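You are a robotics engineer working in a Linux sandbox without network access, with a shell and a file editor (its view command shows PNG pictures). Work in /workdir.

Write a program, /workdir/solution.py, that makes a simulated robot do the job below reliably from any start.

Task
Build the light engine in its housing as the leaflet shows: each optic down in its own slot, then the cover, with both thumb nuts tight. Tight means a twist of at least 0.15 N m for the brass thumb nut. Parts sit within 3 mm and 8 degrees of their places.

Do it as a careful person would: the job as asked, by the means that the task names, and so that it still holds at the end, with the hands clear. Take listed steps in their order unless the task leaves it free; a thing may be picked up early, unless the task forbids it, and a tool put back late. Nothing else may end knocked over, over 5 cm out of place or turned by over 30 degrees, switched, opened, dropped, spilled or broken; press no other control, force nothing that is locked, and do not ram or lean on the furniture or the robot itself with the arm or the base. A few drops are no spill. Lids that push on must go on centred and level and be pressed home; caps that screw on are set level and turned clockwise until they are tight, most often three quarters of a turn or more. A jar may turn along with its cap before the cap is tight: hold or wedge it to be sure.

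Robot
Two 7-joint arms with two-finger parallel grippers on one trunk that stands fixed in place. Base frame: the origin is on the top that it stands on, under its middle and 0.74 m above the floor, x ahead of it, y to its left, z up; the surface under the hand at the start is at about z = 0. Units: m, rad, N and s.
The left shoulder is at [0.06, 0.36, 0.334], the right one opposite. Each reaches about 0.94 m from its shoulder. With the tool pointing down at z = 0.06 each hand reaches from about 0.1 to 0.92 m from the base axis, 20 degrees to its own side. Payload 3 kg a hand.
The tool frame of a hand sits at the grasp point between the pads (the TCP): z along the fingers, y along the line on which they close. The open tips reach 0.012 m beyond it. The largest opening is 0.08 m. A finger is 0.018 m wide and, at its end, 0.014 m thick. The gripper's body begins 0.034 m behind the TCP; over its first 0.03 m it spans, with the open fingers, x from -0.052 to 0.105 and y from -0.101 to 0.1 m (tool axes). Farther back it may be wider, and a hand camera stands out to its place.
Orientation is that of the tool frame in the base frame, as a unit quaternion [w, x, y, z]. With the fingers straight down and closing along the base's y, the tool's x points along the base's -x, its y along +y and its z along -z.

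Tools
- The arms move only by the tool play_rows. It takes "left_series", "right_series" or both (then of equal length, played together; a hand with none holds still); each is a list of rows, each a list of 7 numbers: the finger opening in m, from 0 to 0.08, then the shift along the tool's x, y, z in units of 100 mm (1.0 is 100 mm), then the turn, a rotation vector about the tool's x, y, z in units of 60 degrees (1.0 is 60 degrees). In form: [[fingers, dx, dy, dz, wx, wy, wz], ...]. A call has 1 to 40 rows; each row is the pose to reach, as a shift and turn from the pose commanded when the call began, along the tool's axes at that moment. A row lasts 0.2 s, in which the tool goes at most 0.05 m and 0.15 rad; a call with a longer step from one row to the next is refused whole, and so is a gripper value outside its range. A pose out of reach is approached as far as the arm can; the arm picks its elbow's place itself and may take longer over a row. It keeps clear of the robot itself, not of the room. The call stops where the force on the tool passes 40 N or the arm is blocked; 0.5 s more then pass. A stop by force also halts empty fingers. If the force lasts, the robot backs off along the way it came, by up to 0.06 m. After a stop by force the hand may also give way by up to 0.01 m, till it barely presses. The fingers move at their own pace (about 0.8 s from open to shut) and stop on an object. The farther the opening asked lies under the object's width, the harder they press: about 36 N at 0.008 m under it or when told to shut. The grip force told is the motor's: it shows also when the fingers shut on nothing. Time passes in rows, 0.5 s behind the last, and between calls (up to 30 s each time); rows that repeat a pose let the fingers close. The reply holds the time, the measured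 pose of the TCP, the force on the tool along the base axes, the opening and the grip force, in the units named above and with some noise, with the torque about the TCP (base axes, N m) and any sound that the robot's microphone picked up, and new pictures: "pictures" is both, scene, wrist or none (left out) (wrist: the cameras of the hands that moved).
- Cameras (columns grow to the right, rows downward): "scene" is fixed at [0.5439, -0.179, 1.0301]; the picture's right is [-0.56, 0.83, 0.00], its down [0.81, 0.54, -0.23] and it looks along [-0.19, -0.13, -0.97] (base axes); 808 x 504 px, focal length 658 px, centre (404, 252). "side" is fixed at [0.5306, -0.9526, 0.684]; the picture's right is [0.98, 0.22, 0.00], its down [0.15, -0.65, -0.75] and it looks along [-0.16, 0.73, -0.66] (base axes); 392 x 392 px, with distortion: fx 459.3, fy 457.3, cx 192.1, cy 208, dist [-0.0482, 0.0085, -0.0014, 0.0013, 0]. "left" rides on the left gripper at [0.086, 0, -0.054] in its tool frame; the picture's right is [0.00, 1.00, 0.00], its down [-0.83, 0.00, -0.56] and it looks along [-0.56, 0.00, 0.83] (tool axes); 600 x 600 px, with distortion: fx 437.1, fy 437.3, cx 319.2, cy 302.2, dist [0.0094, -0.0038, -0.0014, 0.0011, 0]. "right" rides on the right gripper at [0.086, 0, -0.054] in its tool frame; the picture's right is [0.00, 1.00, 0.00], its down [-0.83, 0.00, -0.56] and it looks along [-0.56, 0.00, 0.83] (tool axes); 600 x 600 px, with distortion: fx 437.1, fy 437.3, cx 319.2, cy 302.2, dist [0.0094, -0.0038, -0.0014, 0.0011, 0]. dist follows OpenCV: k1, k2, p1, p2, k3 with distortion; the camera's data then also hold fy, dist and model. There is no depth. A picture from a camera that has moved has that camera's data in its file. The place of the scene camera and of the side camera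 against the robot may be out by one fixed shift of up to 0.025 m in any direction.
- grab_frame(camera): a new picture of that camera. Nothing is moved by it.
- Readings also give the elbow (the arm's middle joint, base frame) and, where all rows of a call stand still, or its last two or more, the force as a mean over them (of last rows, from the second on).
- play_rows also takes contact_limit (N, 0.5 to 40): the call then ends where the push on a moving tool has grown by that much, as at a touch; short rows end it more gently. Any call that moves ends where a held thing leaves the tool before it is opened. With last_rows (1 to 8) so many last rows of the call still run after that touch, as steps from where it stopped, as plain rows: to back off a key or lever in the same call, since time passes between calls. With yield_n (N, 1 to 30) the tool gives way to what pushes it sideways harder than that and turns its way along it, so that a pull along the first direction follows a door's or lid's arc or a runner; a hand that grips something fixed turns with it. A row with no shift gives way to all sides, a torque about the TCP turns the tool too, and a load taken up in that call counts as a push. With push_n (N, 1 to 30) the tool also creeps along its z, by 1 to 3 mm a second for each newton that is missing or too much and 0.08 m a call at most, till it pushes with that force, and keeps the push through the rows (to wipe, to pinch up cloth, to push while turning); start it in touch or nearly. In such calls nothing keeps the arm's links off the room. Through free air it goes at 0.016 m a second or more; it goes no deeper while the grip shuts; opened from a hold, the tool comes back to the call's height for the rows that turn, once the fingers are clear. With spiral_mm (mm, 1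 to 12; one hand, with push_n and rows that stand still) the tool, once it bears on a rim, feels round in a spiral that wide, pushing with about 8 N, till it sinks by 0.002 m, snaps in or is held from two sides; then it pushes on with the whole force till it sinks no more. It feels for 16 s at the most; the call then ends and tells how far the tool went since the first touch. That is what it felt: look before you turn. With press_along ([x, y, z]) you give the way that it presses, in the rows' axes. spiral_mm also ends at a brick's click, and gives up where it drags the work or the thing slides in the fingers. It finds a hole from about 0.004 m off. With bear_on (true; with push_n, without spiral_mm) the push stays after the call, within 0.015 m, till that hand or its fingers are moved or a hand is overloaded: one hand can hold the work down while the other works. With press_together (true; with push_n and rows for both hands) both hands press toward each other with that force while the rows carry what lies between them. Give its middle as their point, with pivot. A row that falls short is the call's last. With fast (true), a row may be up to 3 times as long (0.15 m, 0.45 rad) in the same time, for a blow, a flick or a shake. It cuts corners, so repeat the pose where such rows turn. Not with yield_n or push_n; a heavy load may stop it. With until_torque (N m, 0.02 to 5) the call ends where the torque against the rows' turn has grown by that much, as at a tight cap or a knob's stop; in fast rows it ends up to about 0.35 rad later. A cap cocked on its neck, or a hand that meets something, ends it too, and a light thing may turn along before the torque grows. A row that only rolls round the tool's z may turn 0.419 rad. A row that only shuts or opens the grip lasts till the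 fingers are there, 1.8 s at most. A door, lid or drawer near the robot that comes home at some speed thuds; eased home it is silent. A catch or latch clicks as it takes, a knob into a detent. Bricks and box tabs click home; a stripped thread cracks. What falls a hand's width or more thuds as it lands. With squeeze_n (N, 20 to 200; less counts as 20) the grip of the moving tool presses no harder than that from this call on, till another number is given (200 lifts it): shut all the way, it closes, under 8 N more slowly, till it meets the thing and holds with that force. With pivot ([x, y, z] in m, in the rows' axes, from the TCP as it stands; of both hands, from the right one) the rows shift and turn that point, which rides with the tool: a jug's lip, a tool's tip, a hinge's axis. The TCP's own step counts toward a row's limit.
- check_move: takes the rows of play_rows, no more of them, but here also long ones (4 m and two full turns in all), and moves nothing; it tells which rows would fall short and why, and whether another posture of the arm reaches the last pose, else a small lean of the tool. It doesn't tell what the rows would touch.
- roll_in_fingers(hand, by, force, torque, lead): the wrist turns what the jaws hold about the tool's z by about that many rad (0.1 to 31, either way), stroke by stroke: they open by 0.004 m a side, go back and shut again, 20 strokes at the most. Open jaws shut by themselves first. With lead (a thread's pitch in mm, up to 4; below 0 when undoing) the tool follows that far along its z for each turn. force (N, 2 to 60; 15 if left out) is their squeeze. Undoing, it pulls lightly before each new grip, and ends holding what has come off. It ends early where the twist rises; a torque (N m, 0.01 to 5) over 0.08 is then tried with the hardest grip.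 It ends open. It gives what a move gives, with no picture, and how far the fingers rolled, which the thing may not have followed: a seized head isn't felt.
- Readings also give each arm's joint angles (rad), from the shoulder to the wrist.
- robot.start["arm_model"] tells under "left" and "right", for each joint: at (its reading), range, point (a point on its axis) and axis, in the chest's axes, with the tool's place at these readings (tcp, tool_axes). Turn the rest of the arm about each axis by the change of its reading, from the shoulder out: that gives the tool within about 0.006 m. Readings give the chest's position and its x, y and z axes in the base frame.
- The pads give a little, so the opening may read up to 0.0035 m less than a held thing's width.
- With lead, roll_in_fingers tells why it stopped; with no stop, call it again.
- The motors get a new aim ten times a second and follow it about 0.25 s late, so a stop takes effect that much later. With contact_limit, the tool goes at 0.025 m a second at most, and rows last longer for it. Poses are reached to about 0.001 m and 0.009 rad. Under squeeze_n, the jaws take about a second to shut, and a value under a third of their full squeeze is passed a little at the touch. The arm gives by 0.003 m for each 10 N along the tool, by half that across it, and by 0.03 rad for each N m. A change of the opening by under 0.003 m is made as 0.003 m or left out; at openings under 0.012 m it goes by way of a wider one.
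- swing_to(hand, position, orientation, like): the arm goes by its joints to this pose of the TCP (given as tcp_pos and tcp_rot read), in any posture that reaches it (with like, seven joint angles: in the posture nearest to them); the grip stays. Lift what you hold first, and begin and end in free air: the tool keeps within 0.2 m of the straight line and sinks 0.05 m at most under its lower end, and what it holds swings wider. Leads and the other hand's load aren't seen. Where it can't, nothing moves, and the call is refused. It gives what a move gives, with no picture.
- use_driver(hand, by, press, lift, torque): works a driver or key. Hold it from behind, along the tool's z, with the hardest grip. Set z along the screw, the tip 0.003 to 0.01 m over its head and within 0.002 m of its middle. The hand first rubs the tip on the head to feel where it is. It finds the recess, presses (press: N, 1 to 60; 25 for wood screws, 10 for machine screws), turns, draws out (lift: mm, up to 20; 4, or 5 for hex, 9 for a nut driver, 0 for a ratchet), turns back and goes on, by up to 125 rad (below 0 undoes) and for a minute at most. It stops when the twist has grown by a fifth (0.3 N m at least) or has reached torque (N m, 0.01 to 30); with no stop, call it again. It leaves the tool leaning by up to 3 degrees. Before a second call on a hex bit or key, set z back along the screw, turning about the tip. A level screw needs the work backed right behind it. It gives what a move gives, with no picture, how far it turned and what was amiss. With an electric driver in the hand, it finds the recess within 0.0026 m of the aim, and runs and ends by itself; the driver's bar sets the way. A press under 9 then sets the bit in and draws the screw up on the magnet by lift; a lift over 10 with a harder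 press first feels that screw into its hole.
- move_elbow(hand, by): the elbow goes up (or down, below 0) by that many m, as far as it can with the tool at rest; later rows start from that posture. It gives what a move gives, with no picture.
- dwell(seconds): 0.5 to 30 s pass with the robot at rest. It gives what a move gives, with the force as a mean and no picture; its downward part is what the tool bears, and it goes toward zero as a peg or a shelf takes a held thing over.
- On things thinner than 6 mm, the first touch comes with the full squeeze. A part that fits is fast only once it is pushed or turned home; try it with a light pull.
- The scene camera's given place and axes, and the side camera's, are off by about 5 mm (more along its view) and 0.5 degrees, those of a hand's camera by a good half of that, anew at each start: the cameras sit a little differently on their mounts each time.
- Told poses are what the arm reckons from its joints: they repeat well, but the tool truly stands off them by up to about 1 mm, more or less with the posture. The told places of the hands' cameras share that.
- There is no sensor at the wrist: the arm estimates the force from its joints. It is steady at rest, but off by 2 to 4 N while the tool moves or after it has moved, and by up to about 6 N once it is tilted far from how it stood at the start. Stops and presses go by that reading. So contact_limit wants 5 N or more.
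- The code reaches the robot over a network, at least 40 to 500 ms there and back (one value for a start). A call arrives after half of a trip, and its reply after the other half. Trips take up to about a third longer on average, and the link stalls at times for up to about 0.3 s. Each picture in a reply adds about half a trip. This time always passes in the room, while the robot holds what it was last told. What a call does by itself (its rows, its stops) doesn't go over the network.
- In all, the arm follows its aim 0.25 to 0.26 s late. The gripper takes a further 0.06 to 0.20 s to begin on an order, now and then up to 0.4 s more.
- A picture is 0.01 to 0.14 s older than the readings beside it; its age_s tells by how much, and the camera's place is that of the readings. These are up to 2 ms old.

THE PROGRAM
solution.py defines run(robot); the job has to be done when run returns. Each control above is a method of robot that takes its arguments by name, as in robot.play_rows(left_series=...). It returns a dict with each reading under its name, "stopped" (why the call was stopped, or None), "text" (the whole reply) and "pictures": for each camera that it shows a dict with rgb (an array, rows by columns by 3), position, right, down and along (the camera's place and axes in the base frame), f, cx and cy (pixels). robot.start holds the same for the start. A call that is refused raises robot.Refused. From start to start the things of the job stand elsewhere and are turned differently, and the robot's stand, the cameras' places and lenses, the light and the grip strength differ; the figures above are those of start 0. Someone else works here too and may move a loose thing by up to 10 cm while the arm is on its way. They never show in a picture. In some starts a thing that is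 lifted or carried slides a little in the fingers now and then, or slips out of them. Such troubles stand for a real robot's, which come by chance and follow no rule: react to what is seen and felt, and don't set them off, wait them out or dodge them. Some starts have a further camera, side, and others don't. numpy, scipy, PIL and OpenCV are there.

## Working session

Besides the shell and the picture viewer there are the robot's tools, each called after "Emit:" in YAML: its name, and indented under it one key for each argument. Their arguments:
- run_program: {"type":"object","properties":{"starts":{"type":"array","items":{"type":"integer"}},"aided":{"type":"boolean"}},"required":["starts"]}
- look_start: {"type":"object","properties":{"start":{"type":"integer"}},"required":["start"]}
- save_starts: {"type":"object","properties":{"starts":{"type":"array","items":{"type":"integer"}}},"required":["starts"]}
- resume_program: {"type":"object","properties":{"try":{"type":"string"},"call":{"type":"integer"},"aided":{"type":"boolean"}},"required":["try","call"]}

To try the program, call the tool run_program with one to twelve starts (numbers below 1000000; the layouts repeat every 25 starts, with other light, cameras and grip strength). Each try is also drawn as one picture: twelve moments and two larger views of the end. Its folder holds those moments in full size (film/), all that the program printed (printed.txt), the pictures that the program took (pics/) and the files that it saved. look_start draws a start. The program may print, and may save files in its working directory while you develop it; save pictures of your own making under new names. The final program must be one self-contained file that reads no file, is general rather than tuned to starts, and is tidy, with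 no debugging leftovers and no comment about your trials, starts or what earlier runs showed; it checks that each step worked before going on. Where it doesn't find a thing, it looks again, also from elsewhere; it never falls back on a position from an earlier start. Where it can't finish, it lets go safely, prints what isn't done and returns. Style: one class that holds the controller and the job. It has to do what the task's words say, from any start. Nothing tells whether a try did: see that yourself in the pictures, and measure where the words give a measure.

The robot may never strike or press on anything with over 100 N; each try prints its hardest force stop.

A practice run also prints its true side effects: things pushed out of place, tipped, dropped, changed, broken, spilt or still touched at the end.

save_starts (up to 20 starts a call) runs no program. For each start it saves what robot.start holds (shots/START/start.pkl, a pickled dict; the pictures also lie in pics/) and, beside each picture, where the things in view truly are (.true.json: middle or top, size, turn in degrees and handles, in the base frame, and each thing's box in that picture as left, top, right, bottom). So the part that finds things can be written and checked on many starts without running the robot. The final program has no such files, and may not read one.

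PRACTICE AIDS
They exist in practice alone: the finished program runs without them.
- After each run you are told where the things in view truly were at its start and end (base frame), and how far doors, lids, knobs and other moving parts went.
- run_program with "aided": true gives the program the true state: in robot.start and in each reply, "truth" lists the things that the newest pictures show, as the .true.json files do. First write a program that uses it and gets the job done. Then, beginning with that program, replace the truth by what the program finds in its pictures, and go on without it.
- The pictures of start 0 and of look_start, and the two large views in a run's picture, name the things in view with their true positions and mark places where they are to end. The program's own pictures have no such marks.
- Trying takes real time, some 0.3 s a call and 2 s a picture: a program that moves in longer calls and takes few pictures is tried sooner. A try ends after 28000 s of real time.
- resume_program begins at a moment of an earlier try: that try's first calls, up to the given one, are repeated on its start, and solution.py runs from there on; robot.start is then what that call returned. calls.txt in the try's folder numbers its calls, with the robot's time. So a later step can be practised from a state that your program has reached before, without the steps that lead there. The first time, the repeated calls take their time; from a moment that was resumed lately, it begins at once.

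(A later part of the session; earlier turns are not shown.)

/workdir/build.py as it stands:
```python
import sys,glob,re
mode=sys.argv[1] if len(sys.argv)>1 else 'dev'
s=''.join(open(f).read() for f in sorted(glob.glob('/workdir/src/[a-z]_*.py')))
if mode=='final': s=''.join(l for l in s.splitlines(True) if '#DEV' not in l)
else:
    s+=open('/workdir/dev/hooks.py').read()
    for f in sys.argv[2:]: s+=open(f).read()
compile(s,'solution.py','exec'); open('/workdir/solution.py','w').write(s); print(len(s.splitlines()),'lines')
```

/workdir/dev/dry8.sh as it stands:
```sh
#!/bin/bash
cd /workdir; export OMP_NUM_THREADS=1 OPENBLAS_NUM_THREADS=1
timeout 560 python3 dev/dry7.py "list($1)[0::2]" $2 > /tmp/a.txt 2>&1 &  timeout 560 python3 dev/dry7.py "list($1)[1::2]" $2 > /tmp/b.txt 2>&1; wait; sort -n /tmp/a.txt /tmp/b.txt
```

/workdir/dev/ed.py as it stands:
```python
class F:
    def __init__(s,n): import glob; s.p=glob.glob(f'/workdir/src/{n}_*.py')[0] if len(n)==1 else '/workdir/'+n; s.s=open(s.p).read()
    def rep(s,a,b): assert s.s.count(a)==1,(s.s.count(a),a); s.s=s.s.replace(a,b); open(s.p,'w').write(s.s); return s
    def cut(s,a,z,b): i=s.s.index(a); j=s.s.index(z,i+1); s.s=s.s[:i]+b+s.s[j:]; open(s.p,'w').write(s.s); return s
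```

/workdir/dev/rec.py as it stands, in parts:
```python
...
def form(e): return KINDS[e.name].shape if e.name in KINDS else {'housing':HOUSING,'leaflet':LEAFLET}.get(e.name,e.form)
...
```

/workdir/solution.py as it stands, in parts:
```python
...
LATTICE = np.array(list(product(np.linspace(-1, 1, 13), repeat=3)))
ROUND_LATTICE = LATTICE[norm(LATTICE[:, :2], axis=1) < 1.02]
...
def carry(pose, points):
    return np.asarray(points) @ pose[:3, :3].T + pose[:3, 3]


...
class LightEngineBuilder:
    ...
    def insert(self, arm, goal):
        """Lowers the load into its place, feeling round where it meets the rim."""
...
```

```bash
cd /workdir && cat src/c_vision.py
```

```text
# ---------------------------------------------------------------- vision


def project(view, points, frame=None):
    """Pixels of points in the base frame."""
    frame = view.frame if frame is None else frame
    local = (points - frame[:3, 3]) @ frame[:3, :3]
    depth = np.maximum(local[..., 2], 1.0)
    x, y = local[..., 0] / depth, local[..., 1] / depth
    k1, k2, p1, p2, k3 = view.dist
    u, v = np.clip(x, -1, 1), np.clip(y, -1, 1)
    r = u * u + v * v
    gain = 1 + r * (k1 + r * (k2 + r * k3))
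    return np.stack([view.fx * (x * gain + 2 * p1 * u * v + p2 * (r + 2 * u * u)) + view.cx,
                     view.fy * (y * gain + p1 * (r + 2 * v * v) + 2 * p2 * u * v) + view.cy], axis=-1)


def inside(view, pixels, border=3):
    size = np.array(view.image.shape[1::-1])
    return ((pixels > border) & (pixels < size - 1 - border)).all(axis=-1)


def colours_at(image, pixels):
    return cv2.remap(image, pixels.astype(np.float32), None, cv2.INTER_LINEAR,
                     borderMode=cv2.BORDER_REPLICATE)


def tones(ratios):
    """Lightness and two hues, all of them zero for the bare table."""
    red, green, blue = np.moveaxis(np.log((np.asarray(ratios, np.float32) + .25) / 1.25), -1, 0)
    return np.stack([(red + green + blue) / 3, 2 * (red - green), red + green - 2 * blue], axis=-1)


def table_colour(view, covered):
    """The commonest colour of the bench in front of the robot."""
    points = np.array(list(product(range(100, 600, 10), range(-450, 450, 10), [0.0])))
    points = points[inside(view, project(view, points))]
    points = points[~blocked(view.frame[:3, 3], points, covered).any(axis=0)]
    colours = colours_at(view.image, project(view, points)[None]) if len(points) > 50 else view.image
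    return np.median(colours, axis=(0, 1)) + .1


def plan_view(view, centre, radius, cell, covered):
    """The picture laid onto the table, as tones; what the covered boxes hide is blanked."""
    steps = np.arange(-int(radius / cell), int(radius / cell) + 1) * cell
    grid = np.stack(np.broadcast_arrays(centre[0] + steps, centre[1] + steps[:, None], 0.0), axis=-1)
    eye = view.frame[:3, 3]
    pixels = project(view, grid)
    seen = inside(view, pixels) & (norm(grid[..., :2] - eye[:2], axis=-1) < 1.7 * eye[2])
    thin = max(1, round(4 / cell))
    clear = seen[::thin, ::thin].copy()
    clear[clear] = ~blocked(eye, grid[::thin, ::thin][clear], covered, 3.0).any(axis=0)
    seen &= np.kron(clear, np.ones((thin, thin), bool))[:len(steps), :len(steps)]
    if seen.sum() < 100:
        return None
    blur = max(.4, .4 * cell * view.fx / eye[2])
    flat = colours_at(cv2.GaussianBlur(view.image, (0, 0), blur), pixels)
    values = tones(flat / view.table)
    bare = seen & (np.abs(values[..., 0]) < .4) & (norm(values[..., 1:], axis=-1) < .12)
    window = (int(120 / cell),) * 2
    share = cv2.blur(bare.astype(np.float32), window)[..., None]
    values -= cv2.blur(values * bare[..., None], window) / (share + .02)
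    return Record(values=values * seen[..., None], grid=grid, cell=cell, eye=eye, seen=seen)


def sketch(form, pose, plan, anchor, half):
    """Draws a shape as the plan view would show it; gives its tones and the area around it."""
    image = np.zeros((2 * half + 1, 2 * half + 1, 4), np.float32)
    eye = plan.eye
    points = carry(pose, form.points)
    cast = eye[:2] + (points[:, :2] - eye[:2]) * eye[2] / np.maximum(eye[2] - points[:, 2:], 20)
    pixels = np.round(((cast - anchor) / plan.cell + half) * 16).astype(np.int32)
    cuts = np.cumsum([len(s.points) for s in form.solids])[:-1]
    groups, heights = np.split(pixels, cuts), np.split(points[:, 2], cuts)
    lit, shaded = tones(np.multiply.outer([1, .55], [s.colour for s in form.solids])).tolist()
    centres = carry(pose, form.frames[:, :3, 3])
    for index in np.argsort(centres[:, 2] - .001 * norm(centres - eye, axis=1)):
        corners = groups[index]
        if form.solids[index].outline == "plain":
            cv2.fillConvexPoly(image, cv2.convexHull(corners), (*shaded[index], 1), cv2.LINE_8, 4)
            corners = corners[heights[index] > heights[index].max() - 2]
        cv2.fillConvexPoly(image, cv2.convexHull(corners), (*lit[index], 1), cv2.LINE_8, 4)
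    area = cv2.dilate(image[..., 3], cv2.getStructuringElement(cv2.MORPH_ELLIPSE, (9, 9)))
    return cv2.GaussianBlur(image[..., :3], (0, 0), .6), area


def detect(view, form, centre, radius, covered, rest=np.eye(4), sweep=360):
    """Seeks a shape that lies on the table as in rest, turned by up to sweep degrees.

    Gives (likeness, pose) pairs, the best first.
    """
    points = carry(rest, form.points)
    size, height = norm(points[:, :2], axis=1).max(), min(points[:, 2].max(), 50)
    cell = float(np.clip(size / 20, 1.5, 5))
    half = int((size + 1.2 * points[:, 2].max()) / cell) + 6
    tile = int(np.clip(3 * cell * view.frame[2, 3] / height, 20, 250) / cell)
    plan = plan_view(view, centre, radius + (half + 2) * cell, cell, covered)
    if plan is None:
        return []
    energy = np.sum(plan.values ** 2, axis=-1)
    weight = np.where(plan.seen, 1, min(1, 30 / size)).astype(np.float32)
    stir = cv2.blur(energy, (int(size / cell) + 1,) * 2)
    last = len(energy) - half - 1

    def match(row, col, reach, yaws):
        top, left = max(row - reach, half), max(col - reach, half)
        window = np.s_[top - half:min(row + reach, last) + half + 1,
                       left - half:min(col + reach, last) + half + 1]
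        anchor, found = plan.grid[row, col, :2], []
        for yaw in yaws:
            image, area = sketch(form, level(*anchor, 0, yaw) @ rest, plan, anchor, half)
            shared = cv2.matchTemplate(plan.values[window], image, cv2.TM_CCORR)
            total = (cv2.matchTemplate(energy[window], area, cv2.TM_CCORR)
                     + cv2.matchTemplate(weight[window], np.sum(image ** 2, axis=-1), cv2.TM_CCORR))
            _, best, _, (x, y) = cv2.minMaxLoc(2 * shared / total)
            found.append((best, top + y, left + x, yaw))
        return max(found)

    pace = float(np.clip(1200 / size, 7.5, 22.5))
    starts = range(min(half + tile, len(energy) // 2), last + tile, 2 * tile)
    turns = np.arange(0, np.clip(form.period, 1, sweep), pace)
    rough = [match(min(row, last), min(col, last), tile, turns)
             for row, col in product(starts, repeat=2)
             if stir[max(row - tile, 0):row + tile, max(col - tile, 0):col + tile].max() > .012]
    results = []
    for _, row, col, yaw in sorted(rough, reverse=True)[:4]:
        likeness, row, col, yaw = match(row, col, 6, yaw + pace * np.linspace(-.75, .75, 7))
        results.append((likeness, level(*plan.grid[row, col], yaw) @ rest))
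    return sorted(results, key=lambda result: -result[0])


def detect_leaflet(views, housing):
    """The pose behind the housing with paper on the sheet's lower half and none around it."""
    dice = np.random.default_rng(0)
    spots = dice.uniform((-260, -50, 0), (260, 150, 0), (500, 3))
    on_sheet, spots = (np.abs(spots[:, 0]) < 210) & (spots[:, 1] > 0), carry(EASEL, spots)
    maps = []
    for view in views:
        light, red, yellow = np.moveaxis(tones(cv2.blur(view.image, (3, 3)) / view.table), -1, 0)
        paper, table = (yellow > .15) & (np.abs(red) < .3), (yellow < .08) & (np.abs(light) < .25)
        maps.append(np.pad(np.dstack([paper, table])[1:-1, 1:-1], ((1, 1), (1, 1), (0, 0))))
    best = np.array([-60.0, 190, 0, 0])
    for scale in (1, .4, .15, .05):
        trials = best + scale * dice.standard_normal((1000, 4)) * (80, 60, 0, 8)
        points = np.array([carry(housing @ level(*trial), spots) for trial in trials])
        paper, table = np.moveaxis(sum(colours_at(np.float32(marks), project(view, points))
                                       for view, marks in zip(views, maps)), -1, 0)
        best = trials[np.argmax(np.where(on_sheet, paper - .5 * table, -paper).sum(axis=1))]
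    return housing @ level(*best)


def outline_samples(view, form, pose, covered):
    """Visible points on the outlines of a shape's solids, with their outward normals."""
    points, tangents, owners = [], [], []
    for index, piece in enumerate(form.solids):
        if not piece.outline:
            continue
        corners = project(view, carry(pose, piece.points))
        ring = cv2.convexHull(corners.astype(np.float32), returnPoints=False)[:, 0]
        starts, ends = piece.points[ring], piece.points[np.roll(ring, -1)]
        lengths = norm(ends - starts, axis=1)
        pitch = 4 * distance(pose @ piece.frame, view.frame) / view.fx
        marks = np.arange(pitch / 2, lengths.sum(), pitch)
        side = np.searchsorted(np.cumsum(lengths), marks)
        share = ((np.cumsum(lengths)[side] - marks) / lengths[side])[:, None]
        keep = (lengths[side] > 11.5) | (piece.outline == "plain")
        points.append((starts[side] * share + ends[side] * (1 - share))[keep])
        tangents.append(unit(ends - starts)[side][keep])
        owners.append(np.full(keep.sum(), index))
    points, tangents, owners = map(np.concatenate, (points, tangents, owners))
    world, eye = carry(pose, points), view.frame[:3, 3]
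    pixels = project(view, world)
    normals = unit(project(view, carry(pose, points + tangents)) - pixels)[:, ::-1] * (1, -1)
    own = blocked(eye, world, boxes_of(form, pose), -.05)
    own[owners, np.arange(len(owners))] = False
    keep = inside(view, pixels) & ~own.any(axis=0) & ((world - eye) @ view.frame[:3, 2] > 20)
    keep[keep] = ~blocked(eye, world[keep] + 2 * unit(eye - world[keep]), covered, .5).any(axis=0)
    return Record(points=points[keep], tangents=tangents[keep], pixels=pixels[keep], normals=normals[keep],
                  outlines=np.array([s.outline for s in form.solids])[owners[keep]],
                  colours=np.array([s.colour for s in form.solids])[owners[keep]])


def same_hue(seen, painted, faintest=.4):
    """Tells where colours in a picture may be those of a paint, in light or in shade."""
    seen, painted = tones(seen)[..., 1:], tones(painted)[..., 1:]
    depth = np.sum(seen * painted, axis=-1) / (np.sum(painted ** 2, axis=-1) + 1e-9)
    return norm(seen - np.clip(depth, faintest, 1.8)[..., None] * painted, axis=-1) < .4


def hues_agree(view, samples, form, pose):
    """Tells for each sample whether the right hue shows inside the outline, and a bold one ends there."""
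    inner = samples.pixels[:, None] - np.c_[2:5] * samples.normals[:, None]
    outer = samples.pixels[:, None] + np.c_[4:16:2] * samples.normals[:, None]
    within, around = (colours_at(view.image, pixels) / view.table for pixels in (inner, outer))
    sides = ConvexHull(project(view, carry(pose, form.points))).equations
    beside = np.max(outer @ sides[:, :2].T + sides[:, 2], axis=-1) > 3
    spills = form.bold & (np.sum(beside & same_hue(around, form.tint, .6), axis=1) > 1)
    right = same_hue(within.mean(axis=1), samples.colours) | same_hue(within.mean(axis=1), form.tint)
    return right & ~spills | (samples.outlines != "plain")


def edge_strengths(view, samples, offsets):
    """How sharply the picture changes at each offset along each sample's normal."""
    reach = np.r_[offsets[0] - 1, offsets[0] - .5, offsets, offsets[-1] + .5, offsets[-1] + 1]
    line = samples.pixels[:, None] + reach[:, None] * samples.normals[:, None]
    along = (samples.normals[:, ::-1] * (1, -1))[:, None]
    profile = np.mean([colours_at(view.image, line + k * along) for k in (-2, -1, 0, 1, 2)], axis=0)
    profile = np.sqrt(profile / view.table + .1)
    change = profile[:, :-4] - profile[:, 4:]
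    lighter = change.mean(axis=2)
    strength = np.sqrt(lighter ** 2 + 2 * np.sum((change - lighter[..., None]) ** 2, axis=2))
    return np.where((samples.outlines == "bright")[:, None] & (lighter < 0), 0, strength)


def edge_peaks(strength, offsets):
    """The exact offset of each local maximum, and its worth from 0 to 1."""
    before, here, after = strength[:, :-2], strength[:, 1:-1], strength[:, 2:]
    peak = (here >= before) & (here > after) & (here > .012)
    exact = offsets[1:-1] + .25 * (before - after) / np.minimum(before - 2 * here + after, -1e-6) * peak
    rival = cv2.dilate(here, np.ones((1, 13), np.uint8))
    return exact, peak * here / (here + .03) * np.sqrt(here / (rival + 1e-6))


def fit(views, form, pose, slack, covered):
    """Moves a shape until its outline lies on the edges in the pictures.

    slack holds the doubt about the pose along and about the base axes. In the result,
    support is the part of the outline that met an edge, share the part that met an
    unexplained edge of the right hue, and proof grows with the length of these.
    """
    pivot, slack = shift(*carry(pose, form.middle)), np.asarray(slack, float)
    dice = np.random.default_rng(0)
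    step, result = np.zeros(6), Record(pose=pose, support=0.0, proof=0.0, share=0.0, count=0, matches=[])
    for stage in range(4):
        current = pivot @ nudge(step * slack) @ inv(pivot) @ pose
        seen = [(v, outline_samples(v, form, current, joined([covered, v.robot]))) for v in views]
        seen = [(view, samples) for view, samples in seen if len(samples.points)]
        if sum(len(samples.points) for _, samples in seen) < 12:
            return result
        moves = [pivot @ nudge((step + .01 * e) * slack) @ inv(pivot) @ pose for e in np.eye(6)]
        slopes = np.concatenate([
            np.stack([np.sum((project(view, carry(m, s.points)) - s.pixels) * s.normals, axis=1)
                      for m in moves], axis=1) * 100 for view, s in seen])
        spread = (1.0, .3, 0, 0)[stage]
        reach = int(np.clip(2.5 * spread * norm(slopes, axis=1).max(), 6, 60))
        offsets = np.arange(-reach, reach + .1, .5)
        exact, worth = edge_peaks(np.concatenate([edge_strengths(*pair, offsets) for pair in seen]), offsets)
        rows, change = np.arange(len(worth)), np.zeros(6)
        for scale, blur in ((spread, 1.8), (spread / 3, 1.2), (spread / 8, .8)) if spread else ():
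            field = np.max([np.roll(worth, k, axis=1) * np.exp(-(k / 2 / blur) ** 2 / 2)
                            for k in range(-8, 9)], axis=0)
            field[:, [0, -1]] = 0
            trials = np.vstack([change, change + scale * dice.standard_normal((3000, 6))])
            some = rows[::len(rows) // 300 + 1]
            cells = np.clip(np.round(2 * (trials @ slopes[some].T + reach)) - 1, 0, worth.shape[1] - 1)
            merit = field[some, cells.astype(int)].mean(axis=1)
            change = trials[np.argmax(merit - .004 * np.sum((step + trials)[:, slack > 0] ** 2, axis=1))]
        for width in (1.5, 1.0, .7, .7):
            misses = exact - (slopes @ change)[:, None]
            best = np.argmax(worth * np.exp(-(misses / (2 * width)) ** 2 / 2), axis=1)
            miss, target = misses[rows, best], exact[rows, best]
            weight = worth[rows, best] / (1 + (miss / width) ** 2) ** 2
            normal = slopes.T @ (slopes * weight[:, None]) + np.eye(6)
            change = np.linalg.solve(normal, slopes.T @ (weight * target) - step)
        step = step + change
    met = (np.abs(miss) < 1.2) & (worth[rows, best] > .3)
    cuts = np.cumsum([len(samples.points) for _, samples in seen])[:-1]
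    matches = [Record(view=view, points=s.points[ok], normals=s.normals[ok],
                      pixels=(s.pixels + offset[:, None] * s.normals)[ok])
               for (view, s), ok, offset in zip(seen, np.split(met, cuts), np.split(target, cuts))]
    hues = [hues_agree(*pair, form, current) for pair in seen]
    telling = [1 - hue * colours_at(view.mask, s.pixels[None])[0] for hue, (view, s) in zip(hues, seen)]
    sure = np.array([weight @ (ok & hue) for weight, ok, hue in zip(telling, np.split(met, cuts), hues)])
    told = np.array([weight.sum() for weight in telling])
    share = .7 * sure.sum() / (told.sum() + 10) + .3 * np.min((sure + 5) / (told + 8))
    return Record(pose=pivot @ nudge(step * slack) @ inv(pivot) @ pose, support=met.mean(),
                  proof=told.sum() * (share - .45), share=share, count=len(met), matches=matches)


def convincing(form, found):
    """A grey shape needs more of its outline met than a coloured one, as chance gives it more."""
    return found.share > (.5 if form.bold else .6)


def silhouette(view, boxes):
    image = np.zeros(view.image.shape[:2], np.float32)
    for frame, half in zip(*boxes):
        points = carry(frame, LATTICE * (1.03 * half + .5))
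        points = points[carry(inv(view.frame), points)[:, 2] > 10]
        if len(points):
            cv2.fillConvexPoly(image, cv2.convexHull(np.round(project(view, points)).astype(np.int32)), 1)
    return image


def near_hue(view, colour, faintest=.4):
    ratios = cv2.GaussianBlur(view.image, (0, 0), 1) / view.table
    return cv2.dilate(np.float32(same_hue(ratios, colour, faintest)), np.ones((7, 7)))


def masked(view, form, framed, filled, alike):
    """A view that makes little of the edges of the framed boxes and disregards the filled ones.

    A shape's bold tint counts even there, except in the boxes of things that are tinted alike.
    """
    mask = np.zeros(view.image.shape[:2], np.float32)
    for frame, half in zip(*framed):
        corners = carry(frame, CORNERS * half)
        if carry(inv(view.frame), corners)[:, 2].min() > 10:
            pixels = np.round(project(view, corners)).astype(np.int32)
            cv2.polylines(mask, [pixels[[0, 1, 3, 2, 0, 4, 5, 1, 3, 7, 5, 4, 6, 2, 6, 7]]], False, .7, 3)
    mask = np.maximum(mask, silhouette(view, joined([filled, view.robot])))
    mask *= 1 - form.bold * near_hue(view, form.tint, .6)
    return Record(**{**vars(view), "mask": np.maximum(mask, silhouette(view, alike))})


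def edge_maps(view, colour, blur):
    """For each of eight directions, how near each pixel lies to an edge of the colour across it."""
    tinted = near_hue(view, colour)
    telling = (tinted - bold(colour) * cv2.erode(tinted, np.ones((15, 15)))) * (1 - view.mask)
    down, right = np.gradient(np.sqrt(cv2.GaussianBlur(view.image, (0, 0), 1) / view.table + .1), axis=(0, 1))
    straight, skew = (cv2.GaussianBlur(term.sum(axis=2), (0, 0), 1.5)
                      for term in (right ** 2 - down ** 2, 2 * right * down))
    strength, direction = np.hypot(straight, skew) * telling, np.arctan2(skew, straight) / 2
    maps = []
    for way in np.arange(8) * np.pi / 8:
        edges = strength / (strength + 6e-5) * np.exp(-(np.sin(direction - way) / .3) ** 2)
        near = cv2.GaussianBlur(cv2.dilate(edges, np.ones((int(blur) | 1,) * 2, np.uint8)), (0, 0), .6 * blur)
        maps.append((near - .7 * cv2.blur(near, (int(12 * blur),) * 2)) * (1 - view.mask))
    return np.pad(np.float32(maps)[:, 1:-1, 1:-1], ((0, 0), (1, 1), (1, 1)))


def rough_poses(views, form, centre, covered, turns, count):
    """Poses round a centre, turned in any of the given ways, whose outline lies near edges."""
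    poses = [grounded(form, pose) for pose in turns]
    tiles = carry(shift(*centre[:2]), list(product((-80, 0, 80), (-80, 0, 80), [10])))
    grid = np.array(list(product(range(-38, 40, 4), range(-38, 40, 4), (-10, -2, 3, 9, 17, 44))))
    merits = np.zeros((len(tiles), len(poses), len(grid)), np.float32)
    for view in views:
        maps = edge_maps(view, form.solids[0].colour, 2.5 * view.fx / norm(view.frame[:3, 3] - centre))
        stride, strokes = (1, maps.shape[2]), []
        for pose in poses:
            samples = outline_samples(view, form, shift(*centre[:2]) @ pose, joined([]))
            some = np.arange(24) * len(samples.points) // 24
            strokes.append(carry(pose, [samples.points[some], (samples.points + samples.tangents)[some]]))
        for tile, merit in zip(tiles, merits):
            starts, ends = np.moveaxis(project(view, tile + strokes), 1, 0)
            x, y = np.moveaxis(ends - starts, -1, 0)
            ways = np.round(np.arctan2(x, -y) * 8 / np.pi).astype(int) % 8
            offsets = np.round(starts - project(view, tile)).astype(int) @ stride + ways * maps[0].size
            anchors = np.round(project(view, tile + grid)).astype(int)
            seen, anchors = inside(view, anchors, 20), anchors @ stride
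            for row, offset in zip(merit, offsets):
                row += maps.take(offset[:, None] + anchors, mode="clip").mean(axis=0) * seen
    best, spots = merits.max(axis=2), []
    for tile, index in zip(*np.unravel_index(np.argsort(-best, axis=None)[:3000], best.shape)):
        spot = tiles[tile] + grid[merits[tile, index].argmax()]
        if len(spots) < count and sum(norm((spot - other)[:2]) < 12 for other in spots) < 4:
            if rests_on(form, shift(*spot) @ poses[index], covered, 7):
                spots.append(spot)
                yield shift(*spot) @ poses[index]


def any_poses(views, form, centre, covered):
    """Rough poses of a shape that has fallen: lying flat, or turned any way."""
    flat = [turn("z", yaw) @ rest for rest in rests_of(form) for yaw in range(0, 360, 8)]
    leaning = [nudge([0, 0, 0, *spin]) for spin in Rotation.random(2000, 0).as_rotvec(degrees=True)]
    return [*rough_poses(views, form, centre, covered, flat, 12),
            *rough_poses(views, form, centre, covered, leaning, 24)]


def flat_poses(form, pose, covered):
    """The poses over or under the given one in which a shape lies flat on something."""
    rests = (laid(form, pose, height) for height in SURFACES)
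    return [rest for rest in rests if rests_on(form, rest, covered, 1)]


def settle(views, form, guesses, covered):
    """The best fit from any of the guesses, also tried in the quarter turns that look alike."""
    def best(poses, slack, earlier=()):
        fits = [*earlier, *(fit(views, form, pose, slack, covered) for pose in poses)]
        return sorted((found for found in fits if rests_on(form, found.pose, covered, form.doubt)),
                      key=lambda found: -found.proof)

    def flat(poses):
        return [rest for pose in poses for rest in flat_poses(form, pose, covered)]

    size = np.ptp(form.points, axis=0)
    turns = [nudge([*form.middle, *quarter.as_rotvec(degrees=True)]) @ shift(*-form.middle)
             for quarter in Rotation.create_group("O") if np.abs(np.abs(quarter.apply(size)) - size).max() < 11]
    dice, slack = np.random.default_rng(0), np.array([2, 2, 2.5, *[min(6, 400 / size.max())] * 3])
    fits = best(flat(guesses), slack * (1, 1, .2, .1, .1, 1), best(guesses, 1.3 * slack))
    fits = best([found.pose for found in fits[:6]], slack, fits)
    for _ in range(3):
        jolts = [shift(*form.middle) @ nudge(dice.normal(0, 1.3 * slack)) @ shift(*-form.middle)
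                 for _ in range(8)]
        fits = best([found.pose @ jolt for found in fits[:2] for jolt in jolts], slack, fits)
        others = [found.pose @ other for found in fits[:1] for other in turns]
        fits = best(flat(others), slack * (1, 1, .2, .1, .1, 1), best(others, slack, fits))
    return (*best([found.pose for found in fits[:6]], .3 * slack), Record(pose=None, share=0.0, proof=0.0))[0]


def right_way_up(views, form, pose):
    """Corrects the pose of a lying objective: its foot is on top if it hides the ring's ribs."""
    over = shift(*form.middle) @ turn("y", 180) @ shift(*-form.middle)
    upright = max(pose, pose @ over, key=lambda way: way[2, 2])
    lines = carry(upright, RIB_LINES)
    at_foot, beside = sum(np.diff(colours_at(view.image, project(view, lines)).mean(axis=2)).std(axis=1)
                          for view in views)
    return upright if at_foot > .55 * beside else upright @ over
```

```bash
cd /workdir && python3 - <<'E'
import sys; sys.path.insert(0,'dev')
from ed import F
F('d').rep("""    points = np.concatenate([carry(pose @ piece.frame, (ROUND_LATTICE if piece.round else LATTICE) * piece.half)
                             for piece in form.solids])
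""","""    points = np.concatenate([carry(pose @ s.frame, (ROUND_LATTICE if s.round else LATTICE) * s.half)
                             for s in form.solids])
""")
E
python3 build.py final && awk 'length>112' solution.py | wc -l; mkdir -p keep/v7 && cp src/*.py keep/v7/ && python3 build.py dev
```

```text
1993 lines
0
2100 lines
```

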